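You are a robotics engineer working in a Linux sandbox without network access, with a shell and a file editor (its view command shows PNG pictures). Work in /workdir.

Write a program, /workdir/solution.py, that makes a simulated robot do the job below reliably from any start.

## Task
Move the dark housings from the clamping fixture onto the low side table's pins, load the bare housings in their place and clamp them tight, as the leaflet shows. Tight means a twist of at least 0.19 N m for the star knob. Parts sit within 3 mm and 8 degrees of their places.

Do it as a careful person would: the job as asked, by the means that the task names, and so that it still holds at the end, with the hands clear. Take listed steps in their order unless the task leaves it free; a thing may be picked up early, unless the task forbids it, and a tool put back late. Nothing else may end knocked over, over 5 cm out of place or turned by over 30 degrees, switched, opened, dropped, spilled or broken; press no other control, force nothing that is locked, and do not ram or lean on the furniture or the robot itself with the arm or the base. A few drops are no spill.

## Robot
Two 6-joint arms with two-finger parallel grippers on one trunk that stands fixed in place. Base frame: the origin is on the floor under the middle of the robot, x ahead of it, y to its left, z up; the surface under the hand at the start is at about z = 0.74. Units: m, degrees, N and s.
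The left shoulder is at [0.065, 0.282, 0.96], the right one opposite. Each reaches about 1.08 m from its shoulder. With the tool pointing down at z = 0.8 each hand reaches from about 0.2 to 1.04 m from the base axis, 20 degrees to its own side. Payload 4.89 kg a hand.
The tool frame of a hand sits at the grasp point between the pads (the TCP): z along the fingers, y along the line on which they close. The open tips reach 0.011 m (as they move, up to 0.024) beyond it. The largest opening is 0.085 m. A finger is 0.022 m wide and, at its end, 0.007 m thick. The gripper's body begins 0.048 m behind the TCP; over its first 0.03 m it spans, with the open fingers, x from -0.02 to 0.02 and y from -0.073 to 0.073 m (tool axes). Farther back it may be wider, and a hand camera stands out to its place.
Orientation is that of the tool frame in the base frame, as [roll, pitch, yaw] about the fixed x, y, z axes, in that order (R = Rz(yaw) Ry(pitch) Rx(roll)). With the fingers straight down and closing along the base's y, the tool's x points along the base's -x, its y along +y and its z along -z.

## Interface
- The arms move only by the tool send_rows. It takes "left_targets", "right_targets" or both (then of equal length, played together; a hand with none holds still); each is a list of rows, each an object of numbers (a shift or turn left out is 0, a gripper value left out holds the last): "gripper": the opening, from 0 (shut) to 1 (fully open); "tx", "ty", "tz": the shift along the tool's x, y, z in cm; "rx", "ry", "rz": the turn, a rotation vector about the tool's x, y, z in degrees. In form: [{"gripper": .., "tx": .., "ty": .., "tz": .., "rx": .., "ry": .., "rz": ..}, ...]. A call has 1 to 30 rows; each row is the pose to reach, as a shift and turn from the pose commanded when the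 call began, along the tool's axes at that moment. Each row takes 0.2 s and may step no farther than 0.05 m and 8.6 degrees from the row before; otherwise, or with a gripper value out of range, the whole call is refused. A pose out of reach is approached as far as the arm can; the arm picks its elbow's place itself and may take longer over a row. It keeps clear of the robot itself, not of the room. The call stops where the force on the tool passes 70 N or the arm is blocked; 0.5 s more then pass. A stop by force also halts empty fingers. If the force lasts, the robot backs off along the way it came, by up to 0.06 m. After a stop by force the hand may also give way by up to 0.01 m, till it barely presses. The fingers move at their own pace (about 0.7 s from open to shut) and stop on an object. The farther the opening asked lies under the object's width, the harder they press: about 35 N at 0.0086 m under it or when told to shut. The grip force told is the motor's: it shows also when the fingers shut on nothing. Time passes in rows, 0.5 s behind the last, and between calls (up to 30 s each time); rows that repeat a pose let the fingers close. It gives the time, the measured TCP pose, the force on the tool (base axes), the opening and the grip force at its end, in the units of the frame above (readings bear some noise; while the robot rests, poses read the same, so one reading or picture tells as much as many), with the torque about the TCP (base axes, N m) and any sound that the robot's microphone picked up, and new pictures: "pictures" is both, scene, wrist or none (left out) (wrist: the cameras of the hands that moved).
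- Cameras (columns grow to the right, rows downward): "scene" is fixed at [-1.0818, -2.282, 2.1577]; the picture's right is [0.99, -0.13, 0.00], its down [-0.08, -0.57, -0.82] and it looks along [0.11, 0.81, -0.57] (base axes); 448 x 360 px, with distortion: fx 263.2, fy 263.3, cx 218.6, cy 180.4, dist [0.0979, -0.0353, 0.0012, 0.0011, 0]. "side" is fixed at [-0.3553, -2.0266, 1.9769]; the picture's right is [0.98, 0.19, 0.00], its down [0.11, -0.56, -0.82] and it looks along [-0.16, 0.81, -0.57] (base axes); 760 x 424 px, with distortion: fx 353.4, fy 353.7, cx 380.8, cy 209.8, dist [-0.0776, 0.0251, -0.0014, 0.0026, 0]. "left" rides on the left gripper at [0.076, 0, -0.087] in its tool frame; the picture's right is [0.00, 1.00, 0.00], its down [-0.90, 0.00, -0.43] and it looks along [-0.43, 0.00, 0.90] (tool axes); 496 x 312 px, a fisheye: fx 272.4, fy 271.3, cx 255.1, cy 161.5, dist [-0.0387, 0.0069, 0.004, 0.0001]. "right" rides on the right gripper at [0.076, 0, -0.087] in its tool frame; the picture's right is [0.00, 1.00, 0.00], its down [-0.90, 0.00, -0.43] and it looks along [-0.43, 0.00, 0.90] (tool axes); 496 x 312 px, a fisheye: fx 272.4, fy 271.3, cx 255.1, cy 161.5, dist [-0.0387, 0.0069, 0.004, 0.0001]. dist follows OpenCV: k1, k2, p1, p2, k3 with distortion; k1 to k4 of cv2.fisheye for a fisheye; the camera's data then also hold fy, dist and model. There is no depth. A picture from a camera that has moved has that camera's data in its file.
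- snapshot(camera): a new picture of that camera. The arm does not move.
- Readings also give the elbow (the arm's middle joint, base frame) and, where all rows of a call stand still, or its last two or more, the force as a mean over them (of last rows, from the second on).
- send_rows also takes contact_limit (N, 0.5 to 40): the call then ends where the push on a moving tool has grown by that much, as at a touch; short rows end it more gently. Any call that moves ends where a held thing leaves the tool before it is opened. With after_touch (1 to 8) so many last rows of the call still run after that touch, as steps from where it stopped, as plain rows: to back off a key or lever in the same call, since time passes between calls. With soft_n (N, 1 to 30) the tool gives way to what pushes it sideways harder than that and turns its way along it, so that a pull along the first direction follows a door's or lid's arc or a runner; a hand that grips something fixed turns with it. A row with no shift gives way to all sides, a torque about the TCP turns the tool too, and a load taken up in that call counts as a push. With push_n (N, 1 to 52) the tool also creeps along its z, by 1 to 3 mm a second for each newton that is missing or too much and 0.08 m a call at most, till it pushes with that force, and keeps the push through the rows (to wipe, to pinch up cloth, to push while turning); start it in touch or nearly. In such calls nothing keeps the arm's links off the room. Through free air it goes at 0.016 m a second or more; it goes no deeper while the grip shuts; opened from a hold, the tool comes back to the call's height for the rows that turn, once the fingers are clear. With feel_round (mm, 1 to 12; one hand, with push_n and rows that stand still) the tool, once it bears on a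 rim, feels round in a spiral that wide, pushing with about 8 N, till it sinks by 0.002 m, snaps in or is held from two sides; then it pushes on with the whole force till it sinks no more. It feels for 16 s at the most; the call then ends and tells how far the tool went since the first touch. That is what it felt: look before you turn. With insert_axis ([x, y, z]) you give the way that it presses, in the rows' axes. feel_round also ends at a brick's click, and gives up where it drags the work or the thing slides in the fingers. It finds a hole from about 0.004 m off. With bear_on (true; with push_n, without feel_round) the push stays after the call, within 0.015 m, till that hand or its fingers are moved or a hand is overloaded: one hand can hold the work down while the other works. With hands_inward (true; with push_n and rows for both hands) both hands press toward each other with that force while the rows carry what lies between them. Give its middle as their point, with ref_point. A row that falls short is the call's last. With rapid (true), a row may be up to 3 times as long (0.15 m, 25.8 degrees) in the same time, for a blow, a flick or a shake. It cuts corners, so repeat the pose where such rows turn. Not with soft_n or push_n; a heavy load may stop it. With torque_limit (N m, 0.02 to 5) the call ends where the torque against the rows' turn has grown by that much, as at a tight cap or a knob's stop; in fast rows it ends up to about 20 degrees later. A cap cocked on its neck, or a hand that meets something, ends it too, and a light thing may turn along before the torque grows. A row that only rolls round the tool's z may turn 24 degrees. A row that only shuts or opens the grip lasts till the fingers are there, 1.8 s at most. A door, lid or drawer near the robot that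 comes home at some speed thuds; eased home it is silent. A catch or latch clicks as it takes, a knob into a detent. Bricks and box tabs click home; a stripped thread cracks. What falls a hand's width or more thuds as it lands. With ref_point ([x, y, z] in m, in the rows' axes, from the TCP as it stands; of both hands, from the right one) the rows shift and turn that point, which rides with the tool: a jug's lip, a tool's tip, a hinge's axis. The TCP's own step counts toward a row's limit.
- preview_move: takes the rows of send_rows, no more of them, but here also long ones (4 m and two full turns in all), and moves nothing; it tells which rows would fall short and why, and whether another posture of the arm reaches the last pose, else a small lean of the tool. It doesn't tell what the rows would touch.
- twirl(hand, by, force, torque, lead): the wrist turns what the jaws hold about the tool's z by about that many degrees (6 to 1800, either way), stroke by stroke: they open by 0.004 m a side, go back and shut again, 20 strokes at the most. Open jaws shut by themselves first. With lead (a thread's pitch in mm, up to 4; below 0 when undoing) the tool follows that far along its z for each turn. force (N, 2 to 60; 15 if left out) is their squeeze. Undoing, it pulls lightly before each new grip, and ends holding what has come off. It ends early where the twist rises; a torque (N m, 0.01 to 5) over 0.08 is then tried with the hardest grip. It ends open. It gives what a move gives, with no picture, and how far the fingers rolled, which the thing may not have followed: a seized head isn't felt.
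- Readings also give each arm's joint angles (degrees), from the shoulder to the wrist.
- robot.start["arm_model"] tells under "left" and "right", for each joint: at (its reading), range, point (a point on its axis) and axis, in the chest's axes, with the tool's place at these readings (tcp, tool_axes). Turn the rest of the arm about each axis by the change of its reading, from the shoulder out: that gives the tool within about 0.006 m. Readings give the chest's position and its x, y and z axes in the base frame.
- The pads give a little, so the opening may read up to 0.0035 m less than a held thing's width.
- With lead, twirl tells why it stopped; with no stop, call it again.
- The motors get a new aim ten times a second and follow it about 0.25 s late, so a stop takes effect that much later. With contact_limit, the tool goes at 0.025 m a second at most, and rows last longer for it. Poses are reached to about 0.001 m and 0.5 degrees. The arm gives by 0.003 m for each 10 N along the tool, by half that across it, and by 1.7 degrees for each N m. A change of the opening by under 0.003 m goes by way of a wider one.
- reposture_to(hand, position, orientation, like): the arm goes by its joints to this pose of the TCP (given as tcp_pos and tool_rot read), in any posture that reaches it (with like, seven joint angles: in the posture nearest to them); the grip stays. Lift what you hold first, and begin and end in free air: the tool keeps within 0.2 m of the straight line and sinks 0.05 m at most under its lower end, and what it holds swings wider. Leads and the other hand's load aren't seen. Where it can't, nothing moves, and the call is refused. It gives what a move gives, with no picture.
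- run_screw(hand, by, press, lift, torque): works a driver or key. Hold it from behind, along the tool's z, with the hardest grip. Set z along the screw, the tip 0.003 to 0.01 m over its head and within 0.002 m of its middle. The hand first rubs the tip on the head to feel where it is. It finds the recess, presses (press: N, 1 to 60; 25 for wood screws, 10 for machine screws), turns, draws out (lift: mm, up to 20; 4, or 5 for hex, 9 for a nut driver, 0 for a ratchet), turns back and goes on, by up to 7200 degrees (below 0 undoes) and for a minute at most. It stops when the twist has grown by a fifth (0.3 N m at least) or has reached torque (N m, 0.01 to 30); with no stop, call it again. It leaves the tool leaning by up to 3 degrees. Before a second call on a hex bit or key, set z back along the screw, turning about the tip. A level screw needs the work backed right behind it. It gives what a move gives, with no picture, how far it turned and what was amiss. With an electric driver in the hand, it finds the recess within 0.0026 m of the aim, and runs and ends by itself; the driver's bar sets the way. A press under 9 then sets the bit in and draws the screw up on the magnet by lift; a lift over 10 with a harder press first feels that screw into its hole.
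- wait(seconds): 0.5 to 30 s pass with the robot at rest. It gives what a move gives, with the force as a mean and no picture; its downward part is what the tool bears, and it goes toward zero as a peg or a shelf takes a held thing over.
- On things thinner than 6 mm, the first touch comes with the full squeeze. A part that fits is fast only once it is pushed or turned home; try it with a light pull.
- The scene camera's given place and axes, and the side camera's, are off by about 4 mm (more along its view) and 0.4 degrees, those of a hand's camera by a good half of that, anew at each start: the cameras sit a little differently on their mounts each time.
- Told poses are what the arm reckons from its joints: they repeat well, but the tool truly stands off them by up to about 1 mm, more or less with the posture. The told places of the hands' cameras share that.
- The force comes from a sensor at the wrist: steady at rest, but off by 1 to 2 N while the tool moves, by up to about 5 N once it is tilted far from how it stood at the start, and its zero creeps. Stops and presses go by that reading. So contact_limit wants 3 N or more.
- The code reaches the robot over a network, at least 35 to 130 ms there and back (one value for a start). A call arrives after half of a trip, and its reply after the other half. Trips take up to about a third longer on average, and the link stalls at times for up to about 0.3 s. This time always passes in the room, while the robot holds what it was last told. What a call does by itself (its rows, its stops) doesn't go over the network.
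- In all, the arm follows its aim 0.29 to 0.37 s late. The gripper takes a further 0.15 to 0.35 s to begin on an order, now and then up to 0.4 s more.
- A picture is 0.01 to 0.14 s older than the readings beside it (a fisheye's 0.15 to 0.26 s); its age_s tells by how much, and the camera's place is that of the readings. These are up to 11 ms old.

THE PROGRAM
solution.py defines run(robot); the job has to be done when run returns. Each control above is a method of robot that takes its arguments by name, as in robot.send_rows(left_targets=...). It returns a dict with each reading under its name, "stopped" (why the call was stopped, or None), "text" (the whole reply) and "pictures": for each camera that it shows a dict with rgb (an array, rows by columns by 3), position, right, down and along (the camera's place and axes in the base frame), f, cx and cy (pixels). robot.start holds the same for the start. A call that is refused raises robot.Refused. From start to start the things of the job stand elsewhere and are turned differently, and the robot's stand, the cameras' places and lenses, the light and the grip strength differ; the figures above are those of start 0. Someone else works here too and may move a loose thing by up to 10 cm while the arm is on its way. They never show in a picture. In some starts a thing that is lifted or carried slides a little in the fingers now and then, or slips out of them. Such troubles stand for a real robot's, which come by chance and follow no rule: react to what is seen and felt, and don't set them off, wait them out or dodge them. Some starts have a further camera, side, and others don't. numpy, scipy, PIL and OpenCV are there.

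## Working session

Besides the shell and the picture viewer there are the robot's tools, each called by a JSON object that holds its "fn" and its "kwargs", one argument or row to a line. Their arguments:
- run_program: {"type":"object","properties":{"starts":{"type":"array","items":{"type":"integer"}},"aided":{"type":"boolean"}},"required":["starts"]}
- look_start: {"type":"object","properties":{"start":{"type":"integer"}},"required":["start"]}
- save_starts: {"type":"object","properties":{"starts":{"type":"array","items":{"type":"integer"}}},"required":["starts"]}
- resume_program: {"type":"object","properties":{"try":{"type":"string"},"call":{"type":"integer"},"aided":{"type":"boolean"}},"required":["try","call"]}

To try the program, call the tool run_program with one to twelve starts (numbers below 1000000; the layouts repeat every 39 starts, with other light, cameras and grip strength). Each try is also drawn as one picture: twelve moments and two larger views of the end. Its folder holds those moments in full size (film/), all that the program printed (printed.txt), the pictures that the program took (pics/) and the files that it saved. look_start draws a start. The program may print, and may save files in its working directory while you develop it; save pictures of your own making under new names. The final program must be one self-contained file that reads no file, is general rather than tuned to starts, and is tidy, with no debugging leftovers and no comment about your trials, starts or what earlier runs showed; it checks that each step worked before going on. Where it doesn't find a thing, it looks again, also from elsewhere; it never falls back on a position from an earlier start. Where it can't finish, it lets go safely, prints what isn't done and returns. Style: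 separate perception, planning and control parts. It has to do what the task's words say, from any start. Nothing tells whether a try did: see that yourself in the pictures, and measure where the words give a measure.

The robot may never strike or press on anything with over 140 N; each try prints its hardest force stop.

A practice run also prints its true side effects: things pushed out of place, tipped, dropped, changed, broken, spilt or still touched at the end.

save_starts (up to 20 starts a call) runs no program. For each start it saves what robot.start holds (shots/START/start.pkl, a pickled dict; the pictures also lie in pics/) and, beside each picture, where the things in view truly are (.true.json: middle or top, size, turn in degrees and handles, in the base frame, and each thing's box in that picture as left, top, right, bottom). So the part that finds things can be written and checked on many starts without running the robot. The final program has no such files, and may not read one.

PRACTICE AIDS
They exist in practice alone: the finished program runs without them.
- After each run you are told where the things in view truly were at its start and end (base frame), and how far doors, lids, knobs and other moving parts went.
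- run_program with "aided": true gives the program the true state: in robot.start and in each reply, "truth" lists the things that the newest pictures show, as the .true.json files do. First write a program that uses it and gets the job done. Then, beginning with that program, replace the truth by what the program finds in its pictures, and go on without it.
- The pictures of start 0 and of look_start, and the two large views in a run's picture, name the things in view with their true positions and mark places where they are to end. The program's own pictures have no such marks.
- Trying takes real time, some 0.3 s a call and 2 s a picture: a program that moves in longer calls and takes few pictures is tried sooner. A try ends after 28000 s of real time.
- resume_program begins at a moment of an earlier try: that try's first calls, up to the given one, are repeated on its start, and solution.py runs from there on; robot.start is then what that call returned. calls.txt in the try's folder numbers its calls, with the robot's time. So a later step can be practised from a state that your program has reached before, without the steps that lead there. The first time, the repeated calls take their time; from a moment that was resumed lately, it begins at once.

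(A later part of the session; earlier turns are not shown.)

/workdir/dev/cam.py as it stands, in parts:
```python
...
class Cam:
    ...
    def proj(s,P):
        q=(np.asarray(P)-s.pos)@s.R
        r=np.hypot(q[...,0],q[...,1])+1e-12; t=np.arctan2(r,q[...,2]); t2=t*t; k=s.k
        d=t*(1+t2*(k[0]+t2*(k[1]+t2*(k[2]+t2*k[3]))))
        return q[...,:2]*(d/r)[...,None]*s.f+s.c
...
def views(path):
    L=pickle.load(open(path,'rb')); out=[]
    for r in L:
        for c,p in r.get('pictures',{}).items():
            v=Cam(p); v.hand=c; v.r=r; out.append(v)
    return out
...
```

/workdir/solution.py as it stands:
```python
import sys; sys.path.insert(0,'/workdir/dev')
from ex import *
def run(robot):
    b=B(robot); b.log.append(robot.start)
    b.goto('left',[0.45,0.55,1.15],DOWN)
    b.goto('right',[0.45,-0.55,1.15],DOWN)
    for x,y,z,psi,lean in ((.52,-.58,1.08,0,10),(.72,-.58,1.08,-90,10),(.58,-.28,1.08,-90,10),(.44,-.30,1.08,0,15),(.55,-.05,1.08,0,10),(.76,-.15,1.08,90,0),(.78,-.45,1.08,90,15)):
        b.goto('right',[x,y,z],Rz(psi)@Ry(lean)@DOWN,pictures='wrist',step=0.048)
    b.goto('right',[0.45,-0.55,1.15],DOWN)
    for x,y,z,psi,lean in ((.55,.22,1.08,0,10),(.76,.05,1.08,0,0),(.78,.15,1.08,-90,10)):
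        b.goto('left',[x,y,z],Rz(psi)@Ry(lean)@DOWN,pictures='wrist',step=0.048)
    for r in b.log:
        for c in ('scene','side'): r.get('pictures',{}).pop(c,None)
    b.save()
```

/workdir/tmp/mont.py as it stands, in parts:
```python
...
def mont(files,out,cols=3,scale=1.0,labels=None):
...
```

{"fn": "run_program", "kwargs": {
  "starts": [1017,1021,1022,1029,1033,1035,1037,1044,1030,1015,1016,1048],
  "aided": true
}}

```text
start 1017: the program ran to its end; ended at 38 s after 13 calls; force stops 0; side effects: none; picture: runs/013_start1017/film.png
truly, at the start (base frame, m): small bare housing middle [0.876, -0.167, 0.782], turned -112.0 degrees; small dark housing middle [0.886, -0.311, 0.782], turned -51.0 degrees; small bare housing middle [0.949, 0.021, 0.782], turned 105.0 degrees; small dark housing middle [0.576, -0.353, 0.782], turned -1.0 degrees; small bare housing middle [0.786, -0.053, 0.782], turned 23.0 degrees; small dark housing middle [0.577, -0.129, 0.782], turned -46.0 degrees; small bare housing middle [0.721, 0.049, 0.782], turned 164.0 degrees; small dark housing middle [0.675, -0.302, 0.808], turned -90.0 degrees; clamp spider middle [0.855, 0.181, 0.75], turned 6.0 degrees; star knob middle [0.539, -0.721, 0.75], turned -176.0 degrees
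truly, at the end (base frame, m): small bare housing middle [0.876, -0.167, 0.782], turned -112.0 degrees; small dark housing middle [0.886, -0.311, 0.782], turned -51.0 degrees; small bare housing middle [0.949, 0.021, 0.782], turned 105.0 degrees; small dark housing middle [0.576, -0.353, 0.782], turned -1.0 degrees; small bare housing middle [0.786, -0.053, 0.782], turned 23.0 degrees; small dark housing middle [0.577, -0.129, 0.782], turned -46.0 degrees; small bare housing middle [0.721, 0.049, 0.782], turned 164.0 degrees; small dark housing middle [0.675, -0.302, 0.808], turned -90.0 degrees; clamp spider middle [0.855, 0.181, 0.75], turned 6.0 degrees; star knob middle [0.539, -0.721, 0.75], turned -176.0 degrees

start 1021: the program ran to its end; ended at 38 s after 13 calls; force stops 0; side effects: none; picture: runs/013_start1021/film.png
truly, at the start (base frame, m): small bare housing middle [0.708, 0.005, 0.782], turned 90.0 degrees; small dark housing middle [0.625, -0.048, 0.808], turned 90.0 degrees; small bare housing middle [0.775, 0.139, 0.782], turned -151.0 degrees; small dark housing middle [0.446, -0.287, 0.782], turned -15.0 degrees; small bare housing middle [0.615, 0.089, 0.782], turned 176.0 degrees; small dark housing middle [0.525, -0.048, 0.808], turned 90.0 degrees; small bare housing middle [0.423, -0.124, 0.782], turned 80.0 degrees; small dark housing middle [0.525, -0.152, 0.808], turned -90.0 degrees; clamp spider middle [0.619, 0.343, 0.75], turned 130.0 degrees; star knob middle [0.752, -0.195, 0.75], turned -48.0 degrees; leaflet middle [0.907, -0.223, 0.873], turned -87.0 degrees
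truly, at the end (base frame, m): small bare housing middle [0.708, 0.005, 0.782], turned 90.0 degrees; small dark housing middle [0.625, -0.048, 0.808], turned 90.0 degrees; small bare housing middle [0.775, 0.139, 0.782], turned -151.0 degrees; small dark housing middle [0.446, -0.287, 0.782], turned -15.0 degrees; small bare housing middle [0.615, 0.089, 0.782], turned 176.0 degrees; small dark housing middle [0.525, -0.048, 0.808], turned 90.0 degrees; small bare housing middle [0.423, -0.124, 0.782], turned 80.0 degrees; small dark housing middle [0.525, -0.152, 0.808], turned -90.0 degrees; clamp spider middle [0.619, 0.343, 0.75], turned 130.0 degrees; star knob middle [0.752, -0.195, 0.75], turned -48.0 degrees

start 1022: the program ran to its end; ended at 37 s after 13 calls; force stops 0; side effects: none; picture: runs/013_start1022/film.png
truly, at the start (base frame, m): small bare housing middle [0.421, -0.013, 0.782], turned 89.0 degrees; small dark housing middle [0.465, -0.098, 0.766], turned 108.0 degrees; small bare housing middle [0.767, -0.125, 0.782], turned 175.0 degrees; small dark housing middle [0.774, -0.229, 0.782], turned -95.0 degrees; small bare housing middle [0.835, 0.155, 0.782], turned -86.0 degrees; small dark housing middle [0.74, 0.109, 0.782], turned -81.0 degrees; small bare housing middle [0.554, 0.126, 0.782], turned -4.0 degrees; small dark housing middle [0.478, -0.228, 0.782], turned -19.0 degrees; clamp spider middle [0.591, 0.308, 0.75], turned 10.0 degrees; star knob middle [0.776, -0.626, 0.75], turned 34.0 degrees
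truly, at the end (base frame, m): small bare housing middle [0.421, -0.013, 0.782], turned 89.0 degrees; small dark housing middle [0.465, -0.098, 0.766], turned 108.0 degrees; small bare housing middle [0.767, -0.125, 0.782], turned 175.0 degrees; small dark housing middle [0.774, -0.229, 0.782], turned -95.0 degrees; small bare housing middle [0.835, 0.155, 0.782], turned -86.0 degrees; small dark housing middle [0.74, 0.109, 0.782], turned -81.0 degrees; small bare housing middle [0.554, 0.126, 0.782], turned -4.0 degrees; small dark housing middle [0.478, -0.228, 0.782], turned -19.0 degrees; clamp spider middle [0.591, 0.308, 0.75], turned 10.0 degrees; star knob middle [0.776, -0.626, 0.75], turned 34.0 degrees

start 1029: the program ran to its end; ended at 37 s after 13 calls; force stops 0; side effects: none; picture: runs/013_start1029/film.png
truly, at the start (base frame, m): small bare housing middle [0.573, 0.012, 0.782], turned 95.0 degrees; small dark housing middle [0.82, -0.038, 0.782], turned 157.0 degrees; small bare housing middle [0.951, 0.016, 0.782], turned -66.0 degrees; small dark housing middle [0.817, -0.347, 0.766], turned 88.0 degrees; small bare housing middle [0.682, -0.018, 0.782], turned 99.0 degrees; small dark housing middle [0.549, -0.47, 0.782], turned -114.0 degrees; small bare housing middle [0.821, -0.178, 0.782], turned -147.0 degrees; small dark housing middle [0.548, -0.279, 0.79], turned 0.0 degrees; clamp spider middle [0.818, 0.189, 0.75], turned -82.0 degrees; star knob middle [0.846, -0.692, 0.75], turned -28.0 degrees
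truly, at the end (base frame, m): small bare housing middle [0.573, 0.012, 0.782], turned 95.0 degrees; small dark housing middle [0.82, -0.038, 0.782], turned 157.0 degrees; small bare housing middle [0.951, 0.016, 0.782], turned -66.0 degrees; small dark housing middle [0.817, -0.347, 0.766], turned 88.0 degrees; small bare housing middle [0.682, -0.018, 0.782], turned 99.0 degrees; small dark housing middle [0.549, -0.47, 0.782], turned -114.0 degrees; small bare housing middle [0.821, -0.178, 0.782], turned -147.0 degrees; small dark housing middle [0.548, -0.279, 0.79], turned 0.0 degrees; clamp spider middle [0.818, 0.189, 0.75], turned -82.0 degrees; star knob middle [0.846, -0.692, 0.75], turned -28.0 degrees

start 1033: the program ran to its end; ended at 38 s after 13 calls; force stops 0; side effects: none; picture: runs/013_start1033/film.png
truly, at the start (base frame, m): small bare housing middle [0.784, 0.034, 0.782], turned -18.0 degrees; small dark housing middle [0.725, -0.098, 0.808], turned 90.0 degrees; small bare housing middle [0.496, 0.253, 0.782], turned 75.0 degrees; small dark housing middle [0.823, -0.283, 0.782], turned 161.0 degrees; small bare housing middle [0.496, -0.005, 0.782], turned -36.0 degrees; small dark housing middle [0.849, -0.097, 0.782], turned -179.0 degrees; small bare housing middle [0.654, 0.133, 0.782], turned -39.0 degrees; small dark housing middle [0.519, -0.31, 0.766], turned -79.0 degrees; clamp spider middle [0.753, 0.295, 0.75], turned -46.0 degrees; star knob middle [0.504, -0.574, 0.75], turned 63.0 degrees
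truly, at the end (base frame, m): small bare housing middle [0.784, 0.034, 0.782], turned -18.0 degrees; small dark housing middle [0.725, -0.098, 0.808], turned 90.0 degrees; small bare housing middle [0.496, 0.253, 0.782], turned 75.0 degrees; small dark housing middle [0.823, -0.283, 0.782], turned 161.0 degrees; small bare housing middle [0.496, -0.005, 0.782], turned -36.0 degrees; small dark housing middle [0.849, -0.097, 0.782], turned -179.0 degrees; small bare housing middle [0.654, 0.133, 0.782], turned -39.0 degrees; small dark housing middle [0.519, -0.31, 0.766], turned -79.0 degrees; clamp spider middle [0.753, 0.295, 0.75], turned -46.0 degrees; star knob middle [0.504, -0.574, 0.75], turned 63.0 degrees; leaflet middle [1.012, -0.114, 0.873], turned -90.0 degrees

start 1035: the program ran to its end; ended at 37 s after 13 calls; force stops 0; side effects: none; picture: runs/013_start1035/film.png
truly, at the start (base frame, m): small bare housing middle [0.745, 0.017, 0.782], turned 33.0 degrees; small dark housing middle [0.758, -0.14, 0.782], turned -104.0 degrees; small bare housing middle [0.777, 0.212, 0.782], turned 178.0 degrees; small dark housing middle [0.781, -0.368, 0.782], turned -91.0 degrees; small bare housing middle [0.496, -0.033, 0.782], turned -11.0 degrees; small dark housing middle [0.473, -0.122, 0.766], turned 74.0 degrees; small bare housing middle [0.576, 0.052, 0.782], turned -1.0 degrees; small dark housing middle [0.511, -0.418, 0.782], turned -44.0 degrees; clamp spider middle [0.563, 0.221, 0.75], turned 90.0 degrees; star knob middle [0.472, -0.678, 0.75], turned 112.0 degrees; leaflet middle [0.959, -0.235, 0.873], turned -93.0 degrees
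truly, at the end (base frame, m): small bare housing middle [0.745, 0.017, 0.782], turned 33.0 degrees; small dark housing middle [0.758, -0.14, 0.782], turned -104.0 degrees; small bare housing middle [0.777, 0.212, 0.782], turned 178.0 degrees; small dark housing middle [0.781, -0.368, 0.782], turned -91.0 degrees; small bare housing middle [0.496, -0.033, 0.782], turned -11.0 degrees; small dark housing middle [0.473, -0.122, 0.766], turned 74.0 degrees; small bare housing middle [0.576, 0.052, 0.782], turned -1.0 degrees; small dark housing middle [0.511, -0.418, 0.782], turned -44.0 degrees; clamp spider middle [0.563, 0.221, 0.75], turned 90.0 degrees; star knob middle [0.472, -0.678, 0.75], turned 112.0 degrees

start 1037: the program ran to its end; ended at 37 s after 13 calls; force stops 0; side effects: none; picture: runs/013_start1037/film.png
truly, at the start (base frame, m): small bare housing middle [0.608, 0.026, 0.782], turned 17.0 degrees; small dark housing middle [0.769, -0.083, 0.782], turned -95.0 degrees; small bare housing middle [0.782, 0.037, 0.782], turned 79.0 degrees; small dark housing middle [0.571, -0.398, 0.766], turned 88.0 degrees; small bare housing middle [0.89, -0.204, 0.782], turned -85.0 degrees; small dark housing middle [0.872, -0.365, 0.766], turned -89.0 degrees; small bare housing middle [0.568, -0.157, 0.782], turned -126.0 degrees; small dark housing middle [0.878, -0.508, 0.782], turned 119.0 degrees; clamp spider middle [0.836, 0.204, 0.75], turned -36.0 degrees; star knob middle [0.759, -0.763, 0.75], turned 4.0 degrees
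truly, at the end (base frame, m): small bare housing middle [0.608, 0.026, 0.782], turned 17.0 degrees; small dark housing middle [0.769, -0.083, 0.782], turned -95.0 degrees; small bare housing middle [0.782, 0.037, 0.782], turned 79.0 degrees; small dark housing middle [0.571, -0.398, 0.766], turned 88.0 degrees; small bare housing middle [0.89, -0.204, 0.782], turned -85.0 degrees; small dark housing middle [0.872, -0.365, 0.766], turned -89.0 degrees; small bare housing middle [0.568, -0.157, 0.782], turned -126.0 degrees; small dark housing middle [0.878, -0.508, 0.782], turned 119.0 degrees; clamp spider middle [0.836, 0.204, 0.75], turned -36.0 degrees; star knob middle [0.759, -0.763, 0.75], turned 4.0 degrees

start 1044: the program ran to its end; ended at 37 s after 13 calls; force stops 0; side effects: none; picture: runs/013_start1044/film.png
truly, at the start (base frame, m): small bare housing middle [0.603, -0.001, 0.782], turned 85.0 degrees; small dark housing middle [0.764, -0.181, 0.782], turned 101.0 degrees; small bare housing middle [0.731, 0.058, 0.782], turned -160.0 degrees; small dark housing middle [0.792, -0.31, 0.782], turned 131.0 degrees; small bare housing middle [0.488, -0.104, 0.782], turned 83.0 degrees; small dark housing middle [0.575, -0.148, 0.808], turned 90.0 degrees; small bare housing middle [0.743, -0.056, 0.782], turned 1.0 degrees; small dark housing middle [0.477, -0.297, 0.766], turned 117.0 degrees; clamp spider middle [0.617, 0.229, 0.75], turned 92.0 degrees; star knob middle [0.494, -0.373, 0.75], turned 72.0 degrees
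truly, at the end (base frame, m): small bare housing middle [0.603, -0.001, 0.782], turned 85.0 degrees; small dark housing middle [0.764, -0.181, 0.782], turned 101.0 degrees; small bare housing middle [0.731, 0.058, 0.782], turned -160.0 degrees; small dark housing middle [0.792, -0.31, 0.782], turned 131.0 degrees; small bare housing middle [0.488, -0.104, 0.782], turned 83.0 degrees; small dark housing middle [0.575, -0.148, 0.808], turned 90.0 degrees; small bare housing middle [0.743, -0.056, 0.782], turned 1.0 degrees; small dark housing middle [0.477, -0.297, 0.766], turned 117.0 degrees; clamp spider middle [0.617, 0.229, 0.75], turned 92.0 degrees; star knob middle [0.494, -0.373, 0.75], turned 72.0 degrees

start 1030: the program ran to its end; ended at 37 s after 13 calls; force stops 0; side effects: none; picture: runs/013_start1030/film.png
truly, at the start (base frame, m): small bare housing middle [0.742, -0.032, 0.782], turned -94.0 degrees; small dark housing middle [0.474, 0.069, 0.782], turned 72.0 degrees; small bare housing middle [0.787, 0.137, 0.782], turned -69.0 degrees; small dark housing middle [0.44, -0.182, 0.782], turned -109.0 degrees; small bare housing middle [0.666, 0.111, 0.782], turned 9.0 degrees; small dark housing middle [0.525, -0.048, 0.808], turned 90.0 degrees; small bare housing middle [0.449, 0.202, 0.782], turned -101.0 degrees; small dark housing middle [0.564, -0.209, 0.796], turned -87.0 degrees; clamp spider middle [0.733, 0.298, 0.75], turned 28.0 degrees; star knob middle [0.746, -0.34, 0.75], turned -38.0 degrees; leaflet middle [0.904, -0.167, 0.873], turned -92.0 degrees
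truly, at the end (base frame, m): small bare housing middle [0.742, -0.032, 0.782], turned -94.0 degrees; small dark housing middle [0.474, 0.069, 0.782], turned 72.0 degrees; small bare housing middle [0.787, 0.137, 0.782], turned -69.0 degrees; small dark housing middle [0.44, -0.182, 0.782], turned -109.0 degrees; small bare housing middle [0.666, 0.111, 0.782], turned 9.0 degrees; small dark housing middle [0.525, -0.048, 0.808], turned 90.0 degrees; small bare housing middle [0.449, 0.202, 0.782], turned -101.0 degrees; small dark housing middle [0.564, -0.209, 0.796], turned -87.0 degrees; clamp spider middle [0.733, 0.298, 0.75], turned 28.0 degrees; star knob middle [0.746, -0.34, 0.75], turned -38.0 degrees; leaflet middle [0.904, -0.167, 0.873], turned -92.0 degrees

start 1015: the program ran to its end; ended at 38 s after 13 calls; force stops 0; side effects: none; picture: runs/013_start1015/film.png
truly, at the start (base frame, m): small bare housing middle [0.746, -0.105, 0.782], turned -138.0 degrees; small dark housing middle [0.455, -0.413, 0.782], turned 42.0 degrees; small bare housing middle [0.633, 0.031, 0.782], turned -81.0 degrees; small dark housing middle [0.442, -0.166, 0.79], turned 12.0 degrees; small bare housing middle [0.578, -0.09, 0.782], turned 4.0 degrees; small dark housing middle [0.711, -0.278, 0.782], turned 68.0 degrees; small bare housing middle [0.542, 0.166, 0.782], turned 7.0 degrees; small dark housing middle [0.748, -0.46, 0.782], turned 36.0 degrees; clamp spider middle [0.798, 0.123, 0.75], turned -87.0 degrees; star knob middle [0.781, -0.568, 0.75], turned 130.0 degrees; leaflet middle [0.914, -0.3, 0.873], turned -90.0 degrees
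truly, at the end (base frame, m): small bare housing middle [0.746, -0.105, 0.782], turned -138.0 degrees; small dark housing middle [0.455, -0.413, 0.782], turned 42.0 degrees; small bare housing middle [0.633, 0.031, 0.782], turned -81.0 degrees; small dark housing middle [0.442, -0.166, 0.79], turned 12.0 degrees; small bare housing middle [0.578, -0.09, 0.782], turned 4.0 degrees; small dark housing middle [0.711, -0.278, 0.782], turned 68.0 degrees; small bare housing middle [0.542, 0.166, 0.782], turned 7.0 degrees; small dark housing middle [0.748, -0.46, 0.782], turned 36.0 degrees; clamp spider middle [0.798, 0.123, 0.75], turned -87.0 degrees; star knob middle [0.781, -0.568, 0.75], turned 130.0 degrees

start 1016: the program ran to its end; ended at 38 s after 13 calls; force stops 0; side effects: none; picture: runs/013_start1016/film.png
truly, at the start (base frame, m): small bare housing middle [0.79, 0.033, 0.782], turned -135.0 degrees; small dark housing middle [0.626, -0.137, 0.796], turned -125.0 degrees; small bare housing middle [0.597, 0.221, 0.782], turned -30.0 degrees; small dark housing middle [0.794, -0.402, 0.782], turned -112.0 degrees; small bare housing middle [0.67, -0.025, 0.782], turned 179.0 degrees; small dark housing middle [0.634, -0.335, 0.795], turned -29.0 degrees; small bare housing middle [0.619, 0.073, 0.782], turned 4.0 degrees; small dark housing middle [0.488, -0.013, 0.782], turned -96.0 degrees; clamp spider middle [0.767, 0.24, 0.75], turned 156.0 degrees; star knob middle [0.681, -0.685, 0.75], turned -178.0 degrees
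truly, at the end (base frame, m): small bare housing middle [0.79, 0.033, 0.782], turned -135.0 degrees; small dark housing middle [0.626, -0.137, 0.796], turned -125.0 degrees; small bare housing middle [0.597, 0.221, 0.782], turned -30.0 degrees; small dark housing middle [0.794, -0.402, 0.782], turned -112.0 degrees; small bare housing middle [0.67, -0.025, 0.782], turned 179.0 degrees; small dark housing middle [0.634, -0.335, 0.795], turned -29.0 degrees; small bare housing middle [0.619, 0.073, 0.782], turned 4.0 degrees; small dark housing middle [0.488, -0.013, 0.782], turned -96.0 degrees; clamp spider middle [0.767, 0.24, 0.75], turned 156.0 degrees; star knob middle [0.681, -0.685, 0.75], turned -178.0 degrees

start 1048: the program ran to its end; ended at 37 s after 13 calls; force stops 0; side effects: none; picture: runs/013_start1048/film.png
truly, at the start (base frame, m): small bare housing middle [0.765, 0.141, 0.782], turned 52.0 degrees; small dark housing middle [0.751, -0.005, 0.782], turned -81.0 degrees; small bare housing middle [0.772, 0.272, 0.782], turned 118.0 degrees; small dark housing middle [0.776, -0.125, 0.782], turned -170.0 degrees; small bare housing middle [0.508, 0.082, 0.782], turned -40.0 degrees; small dark housing middle [0.575, -0.048, 0.808], turned 90.0 degrees; small bare housing middle [0.646, 0.124, 0.782], turned -179.0 degrees; small dark housing middle [0.497, -0.167, 0.788], turned 93.0 degrees; clamp spider middle [0.575, 0.26, 0.75], turned -152.0 degrees; star knob middle [0.814, -0.447, 0.75], turned -90.0 degrees
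truly, at the end (base frame, m): small bare housing middle [0.765, 0.141, 0.782], turned 52.0 degrees; small dark housing middle [0.751, -0.005, 0.782], turned -81.0 degrees; small bare housing middle [0.772, 0.272, 0.782], turned 118.0 degrees; small dark housing middle [0.776, -0.125, 0.782], turned -170.0 degrees; small bare housing middle [0.508, 0.082, 0.782], turned -40.0 degrees; small dark housing middle [0.575, -0.048, 0.808], turned 90.0 degrees; small bare housing middle [0.646, 0.124, 0.782], turned -179.0 degrees; small dark housing middle [0.497, -0.167, 0.788], turned 93.0 degrees; clamp spider middle [0.575, 0.26, 0.75], turned -152.0 degrees; star knob middle [0.814, -0.447, 0.75], turned -90.0 degrees; leaflet middle [0.955, -0.146, 0.873], turned -89.0 degrees
```

```bash
cd /workdir; sed -n '1,200p' tmp/ps.log | awk 'NR%28<8' | cut -c1-130 | head -40; python3 - <<'E'
import sys; sys.path+=['dev','tmp']
from cam import *; from mont import mont
import json
for a,b in ((3,1017),(8,1022)):
    t=json.load(open(f'shots/{a}/pics/000_scene.true.json'))['things']; print(a,[(x['centre'][:2]) for x in t][:5])
S=[1017,1021,1022,1029,1033,1035,1037,1044,1030,1015,1016,1048]
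ims=[]
for s in S:
    V=[v for v in views(f'runs/013_start{s}/log.pkl') if v.hand in('left','right')]
    ims.append(V[4].rgb[...,::-1])
mont(ims,'tmp/a.png',3,1.0,S)
E
```

```text
19:07:34
Mem:            3984         217        3854          13          71        3767
  PID   RSS %CPU CMD
    1 12816  0.3 /process_api --firecracker-init --addr 0.0.0.0:2024 --max-ws-buffer-size 32768 --block-local-connections --log-vs
  444  4708  0.0 bash /dev/fd/3
 2167  3976  0.0 ps -eo pid,rss,pcpu,cmd --sort=-rss
19:08:14
Mem:            3984         237        3821          13          98        3746
  PID   RSS %CPU CMD
    1 12820  0.3 /process_api --firecracker-init --addr 0.0.0.0:2024 --max-ws-buffer-size 32768 --block-local-connections --log-vs
  444  4708  0.0 bash /dev/fd/3
 2174  3908  0.0 ps -eo pid,rss,pcpu,cmd --sort=-rss
19:08:54
Mem:            3984         468        3538          13         195        3516
  PID   RSS %CPU CMD
19:09:34
Mem:            3984         665        3337          13         200        3319
  PID   RSS %CPU CMD
19:10:15
Mem:            3984         477        3494          13         231        3507
  PID   RSS %CPU CMD
3 [[0.876, -0.168], [0.886, -0.312], [0.949, 0.02], [0.576, -0.353], [0.786, -0.053]]
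8 [[0.421, -0.013], [0.465, -0.098], [0.767, -0.126], [0.774, -0.229], [0.835, 0.155]]
```

View /workdir/tmp/a.png

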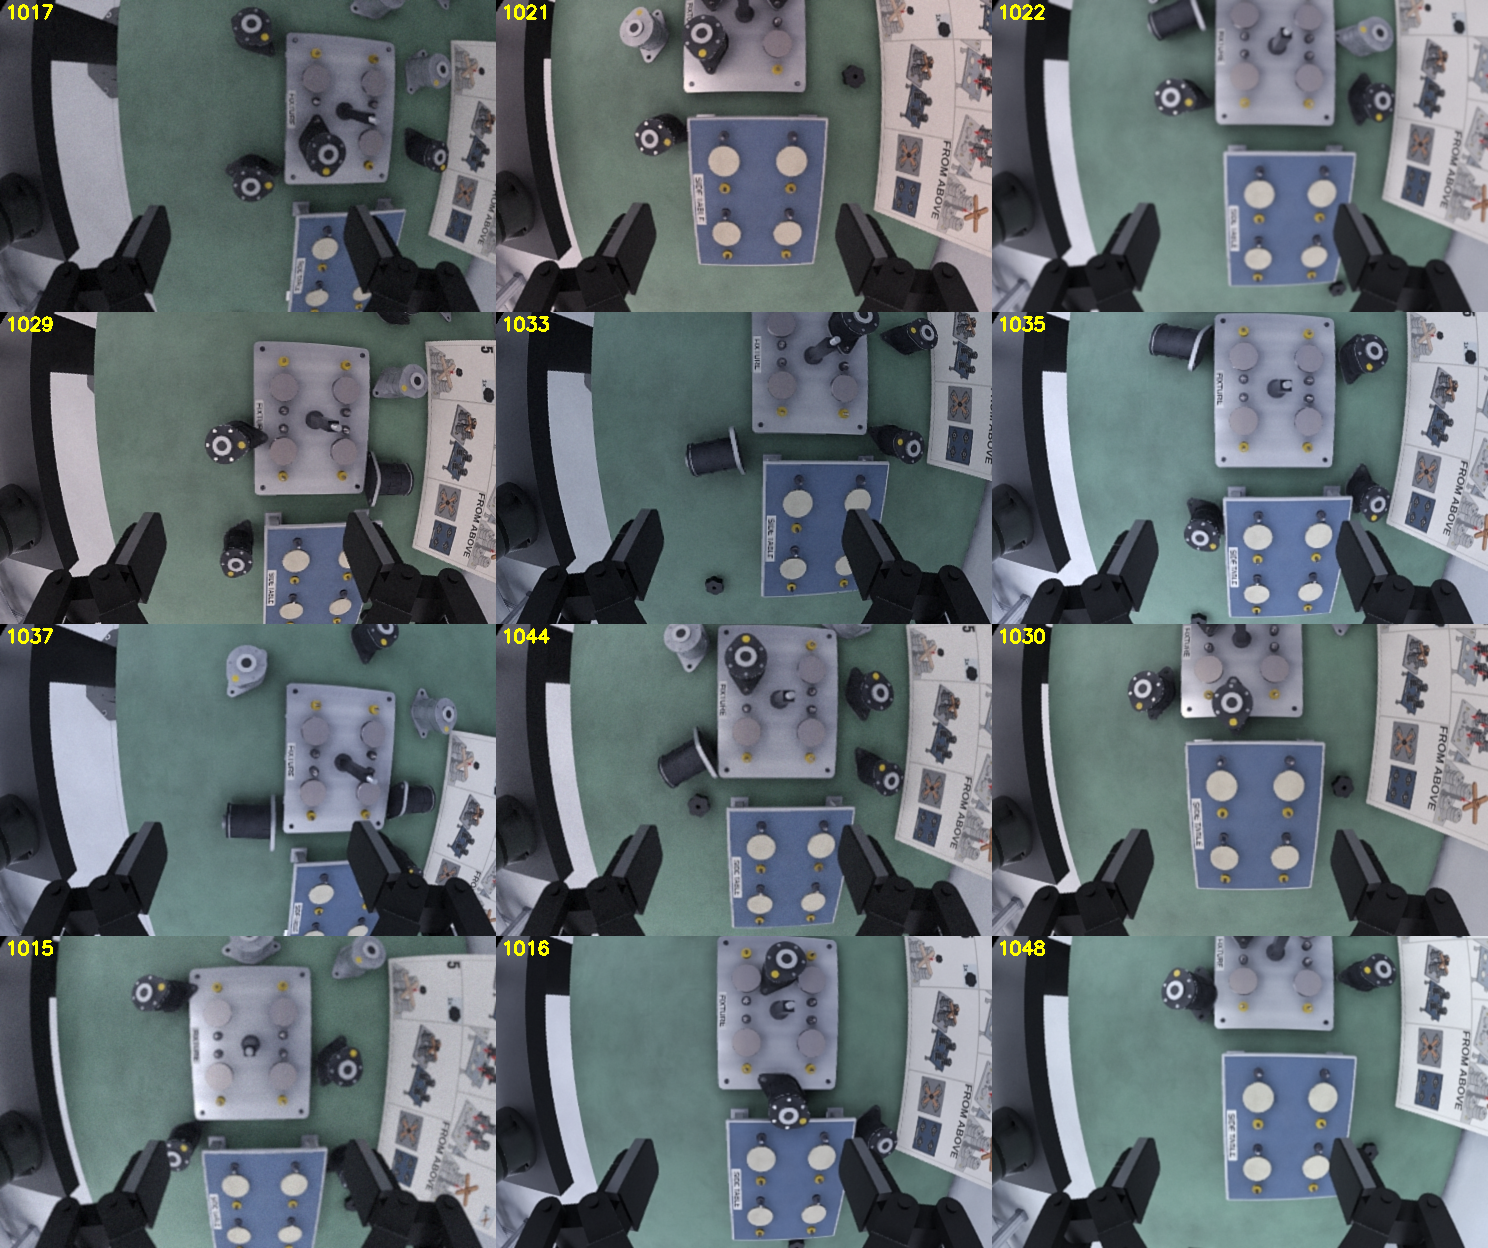

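```bash
cd /workdir
cat > tmp/col.py <<'E'
import sys; sys.path+=['/workdir/dev','/workdir/tmp']
from cam import *; from mont import mont
S=[1017,1021,1022,1029,1033,1035,1037,1044,1030,1015,1016,1048]
acc={}
def add(k,v,P,ref):
    uv=v.proj(P); 
    for u in np.atleast_2d(uv):
        if 20<u[0]<476 and 10<u[1]<190:
            c=v.rgb[int(round(u[1])),int(round(u[0]))].astype(float)
            acc.setdefault(k,[]).append(np.log((c+8)/(ref+8)))
for s in S:
    V=[v for v in views(f'/workdir/runs/013_start{s}/log.pkl') if v.hand in('left','right')][2:]
    refs=[]
    for v in V:
        im=v.rgb.astype(float); l=np.log(im+8)
        g=(l[...,1]-(l[...,0]+l[...,2])/2>0.08)&(l[...,1]>l[...,2]-0.02)&(im[...,1]>50)
        ref=np.median(im[g],0); refs.append(ref)
        acc.setdefault('table',[]).extend(np.log((im[g][::200]+8)/(ref+8)))
        for t in v.r['truth']['things'] if isinstance(v.r['truth'],dict) else v.r['truth']:
            c=np.array(t['centre']); a=np.radians(t['yaw']); ex=np.array([np.cos(a),np.sin(a),0]); ey=np.array([-ex[1],ex[0],0]); ez=np.array([0,0,1.])
            if 'housing' in t['name'] and t['tilt']==0:
                k=t['name'].split()[1]
                add('dot',v,c+ex*.0224+ez*.035,ref); add(k+' cap',v,np.array([c+ez*.035+ey*.017*q-ex*.002 for q in(1,-1)]),ref)
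                add(k+' ring',v,np.array([c+ez*.042+ey*.010*q-ex*.002 for q in(1,-1)]),ref); add(k+' bore',v,c+ez*.042-ex*.002,ref)
                add(k+' mid',v,c-ez*.01-ex*.002,ref)
            if 'spider' in t['name']: add('spider',v,np.array([c+(ex*i+ey*j)*.035 for i in(1,-1) for j in(1,-1)]),ref)
            if 'knob' in t['name']: add('knob',v,np.array([c+ez*.01+ey*.011*q for q in(1,-1)]),ref)
    print(s,np.round(np.array(refs)[[0,2,4,7]]).astype(int).tolist())
for k,a in acc.items():
    a=np.array(a); F=np.c_[a.mean(1),a[:,0]-a[:,1],a[:,2]-a[:,1]]
    print(f'{k:10s} n={len(a):5d}',' | '.join(' '.join(f'{x:5.2f}' for x in np.percentile(F[:,i],[3,20,50,80,97])) for i in range(3)))
E
python3 tmp/col.py
```

```text
1017 [[75, 93, 87], [80, 97, 92], [86, 106, 100], [102, 130, 124]]
1021 [[97, 111, 101], [100, 113, 104], [93, 107, 98], [118, 145, 140]]
1022 [[98, 121, 114], [109, 131, 126], [106, 130, 123], [120, 147, 139]]
1029 [[96, 114, 104], [97, 112, 105], [91, 109, 100], [114, 139, 132]]
1033 [[78, 102, 99], [77, 98, 97], [78, 101, 99], [117, 146, 137]]
1035 [[112, 144, 141], [110, 138, 138], [103, 133, 131], [126, 157, 157]]
1037 [[98, 125, 123], [94, 118, 117], [94, 122, 120], [114, 143, 139]]
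1044 [[101, 126, 119], [96, 117, 112], [87, 110, 104], [105, 136, 131]]
1030 [[103, 127, 119], [103, 124, 118], [90, 111, 104], [104, 135, 134]]
1015 [[98, 124, 117], [97, 120, 116], [94, 119, 114], [115, 145, 139]]
1016 [[92, 118, 115], [98, 122, 121], [86, 111, 107], [93, 118, 115]]
1048 [[95, 123, 117], [108, 137, 133], [89, 115, 110], [97, 124, 120]]
table      n=42979 -0.37 -0.11  0.00  0.10  0.20 | -0.04 -0.02  0.00  0.02  0.04 | -0.03 -0.01  0.00  0.01  0.03
dot        n=  219 -0.45  0.06  0.19  0.29  0.44 |  0.20  0.26  0.29  0.31  0.33 | -0.88 -0.62 -0.40 -0.18  0.05
dark cap   n=  227 -0.93 -0.76 -0.62 -0.34  0.44 |  0.12  0.15  0.17  0.19  0.21 |  0.11  0.16  0.20  0.23  0.27
dark ring  n=  219 -0.77  0.03  0.37  0.51  0.61 |  0.15  0.18  0.19  0.20  0.21 |  0.10  0.11  0.13  0.15  0.23
dark bore  n=  110 -0.94 -0.79 -0.52 -0.28  0.42 |  0.13  0.16  0.18  0.20  0.23 |  0.11  0.15  0.18  0.21  0.25
dark mid   n=  126 -1.34 -1.16 -0.73 -0.38  0.41 |  0.09  0.14  0.17  0.20  0.25 | -0.07  0.14  0.19  0.23  0.27
knob       n=   57 -0.84 -0.75 -0.53 -0.37 -0.25 |  0.09  0.15  0.17  0.19  0.22 |  0.10  0.15  0.18  0.19  0.23
bare cap   n=  223  0.07  0.17  0.28  0.43  0.61 |  0.15  0.17  0.18  0.19  0.20 |  0.10  0.12  0.14  0.17  0.20
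bare ring  n=  220 -0.32  0.25  0.41  0.51  0.66 |  0.15  0.18  0.19  0.20  0.21 |  0.08  0.11  0.12  0.14  0.17
bare bore  n=  110 -0.91 -0.78 -0.63 -0.34  0.28 |  0.14  0.16  0.18  0.20  0.24 |  0.12  0.17  0.19  0.22  0.25
bare mid   n=  124 -0.55 -0.17  0.21  0.41  0.58 |  0.06  0.14  0.17  0.19  0.21 |  0.10  0.12  0.14  0.17  0.20
spider     n=  120  0.24  0.26  0.28  0.32  0.38 |  0.38  0.39  0.41  0.43  0.45 | -0.12 -0.11 -0.10 -0.08 -0.05
```

```bash
mkdir -p /workdir/src && cd /workdir && cat > build.py <<'E'
import glob,sys
text="\n\n".join(open(f).read().rstrip()+"\n" for f in sorted(glob.glob('/workdir/src/*.py')))
open('/workdir/dev/sol.py','w').write(text)
if 'final' in sys.argv: open('/workdir/solution.py','w').write(text)
elif 'dev' in sys.argv: open('/workdir/solution.py','w').write(text+"\n\n"+open('/workdir/dev/wrap.py').read())
print(len(text.splitlines()),'lines')
E
cat > src/00_head.py <<'E'
"""Change the housings on a clamping fixture.

The dark housings go onto the side table's pins, the bare ones onto the fixture's pins, then
the spider goes onto the post and the star knob is screwed tight. The parts of this file:

    geometry     poses and outlines
    shapes       what the things and the gripper look like
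    perception   finds the things in the pictures of the hands' cameras
    planning     chooses grasps, free spots and paths that touch nothing
    control      moves the arms and checks every step
    job          the order of the work
"""
import itertools
from dataclasses import dataclass

import cv2
import numpy as np
from scipy.spatial import ConvexHull
from scipy.spatial.transform import Rotation

MM = 0.001
TABLE_Z = 0.74
HANDS = ("right", "left")
E
cat > src/10_geometry.py <<'E'
# ---------------------------------------------------------------------------------------------
# Geometry
# ---------------------------------------------------------------------------------------------

def frame(position=(0.0, 0.0, 0.0), rotation=np.eye(3)):
    """A pose as a 4 x 4 matrix, or a stack of them."""
    position, rotation = np.asarray(position, float), np.asarray(rotation, float)
    pose = np.zeros(np.broadcast_shapes(position.shape[:-1], rotation.shape[:-2]) + (4, 4))
    pose[..., :3, :3], pose[..., :3, 3], pose[..., 3, 3] = rotation, position, 1.0
    return pose


def shift(x=0.0, y=0.0, z=0.0):
    return frame((x, y, z))


def turn(axis, degrees):
    return frame(rotation=Rotation.from_euler(axis, degrees, degrees=True).as_matrix())


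def motion(step):
    """The pose for a shift and a rotation vector, given as six numbers."""
    return frame(step[..., :3], Rotation.from_rotvec(step[..., 3:]).as_matrix())


def step_of(pose):
    """The shift and the rotation vector of a pose, as six numbers."""
    rotation = Rotation.from_matrix(pose[..., :3, :3]).as_rotvec()
    return np.concatenate([pose[..., :3, 3], rotation], axis=-1)


def inverse(pose):
    return np.linalg.inv(pose)


def carry(pose, points):
    """Points given in a frame (or in each of a stack of frames), in that frame's parent."""
    return points @ np.swapaxes(pose[..., :3, :3], -1, -2) + pose[..., None, :3, 3]


def nudged(pose, step, pivot):
    """A pose shifted and turned about a pivot, all in base axes."""
    return frame(pivot) @ motion(step) @ frame(-pivot) @ pose


def apart(first, second):
    """Distance (m) and angle (degrees) between two poses."""
    step = step_of(inverse(first) @ second)
    return np.linalg.norm(step[..., :3], axis=-1), np.degrees(np.linalg.norm(step[..., 3:], axis=-1))


def lean_of(pose):
    """Angle (degrees) between a frame's z axis and the upright."""
    return np.degrees(np.arccos(np.clip(pose[..., 2, 2], -1.0, 1.0)))


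def unit(vectors):
    return vectors / (np.linalg.norm(vectors, axis=-1, keepdims=True) + 1e-12)


def rounded(*circles):
    """The anticlockwise convex outline around circles given as (x, y, radius)."""
    angles = np.radians(np.arange(0, 360, 15))
    ring = np.c_[np.cos(angles), np.sin(angles)]
    points = np.vstack([(x, y) + ring * radius * 1.005 for x, y, radius in circles])
    return points[ConvexHull(points).vertices]


def box(x0, x1, y0, y1):
    x0, x1, y0, y1 = *sorted((x0, x1)), *sorted((y0, y1))
    return np.array([(x0, y0), (x1, y0), (x1, y1), (x0, y1)], float)


def along(outline, spacing):
    """Evenly spaced points on a closed outline, and its direction at each."""
    sides = np.roll(outline, -1, axis=0) - outline
    lengths = np.linalg.norm(sides, axis=1)
    ends = np.cumsum(lengths)
    count = max(6, round(ends[-1] / spacing))
    places = (np.arange(count) + 0.5) * ends[-1] / count
    side = np.searchsorted(ends, places)
    directions = unit(sides[side])
    return outline[side] + directions * (places - ends[side] + lengths[side])[:, None], directions


def outward(directions):
    """The level outward normals of an anticlockwise outline."""
    return np.c_[directions[:, 1], -directions[:, 0], np.zeros(len(directions))]


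def at_height(points, z):
    return np.c_[points, np.full(len(points), float(z))]
E
python3 - <<'E'
import sys; sys.path+=['dev','tmp']
from cam import *; from mont import mont
V=views('runs/005_start0/log.pkl')
mont([v.rgb[...,::-1] for v in V],'tmp/a.png',5,0.62,list(range(len(V))))
E
```

```text
(no output)
```

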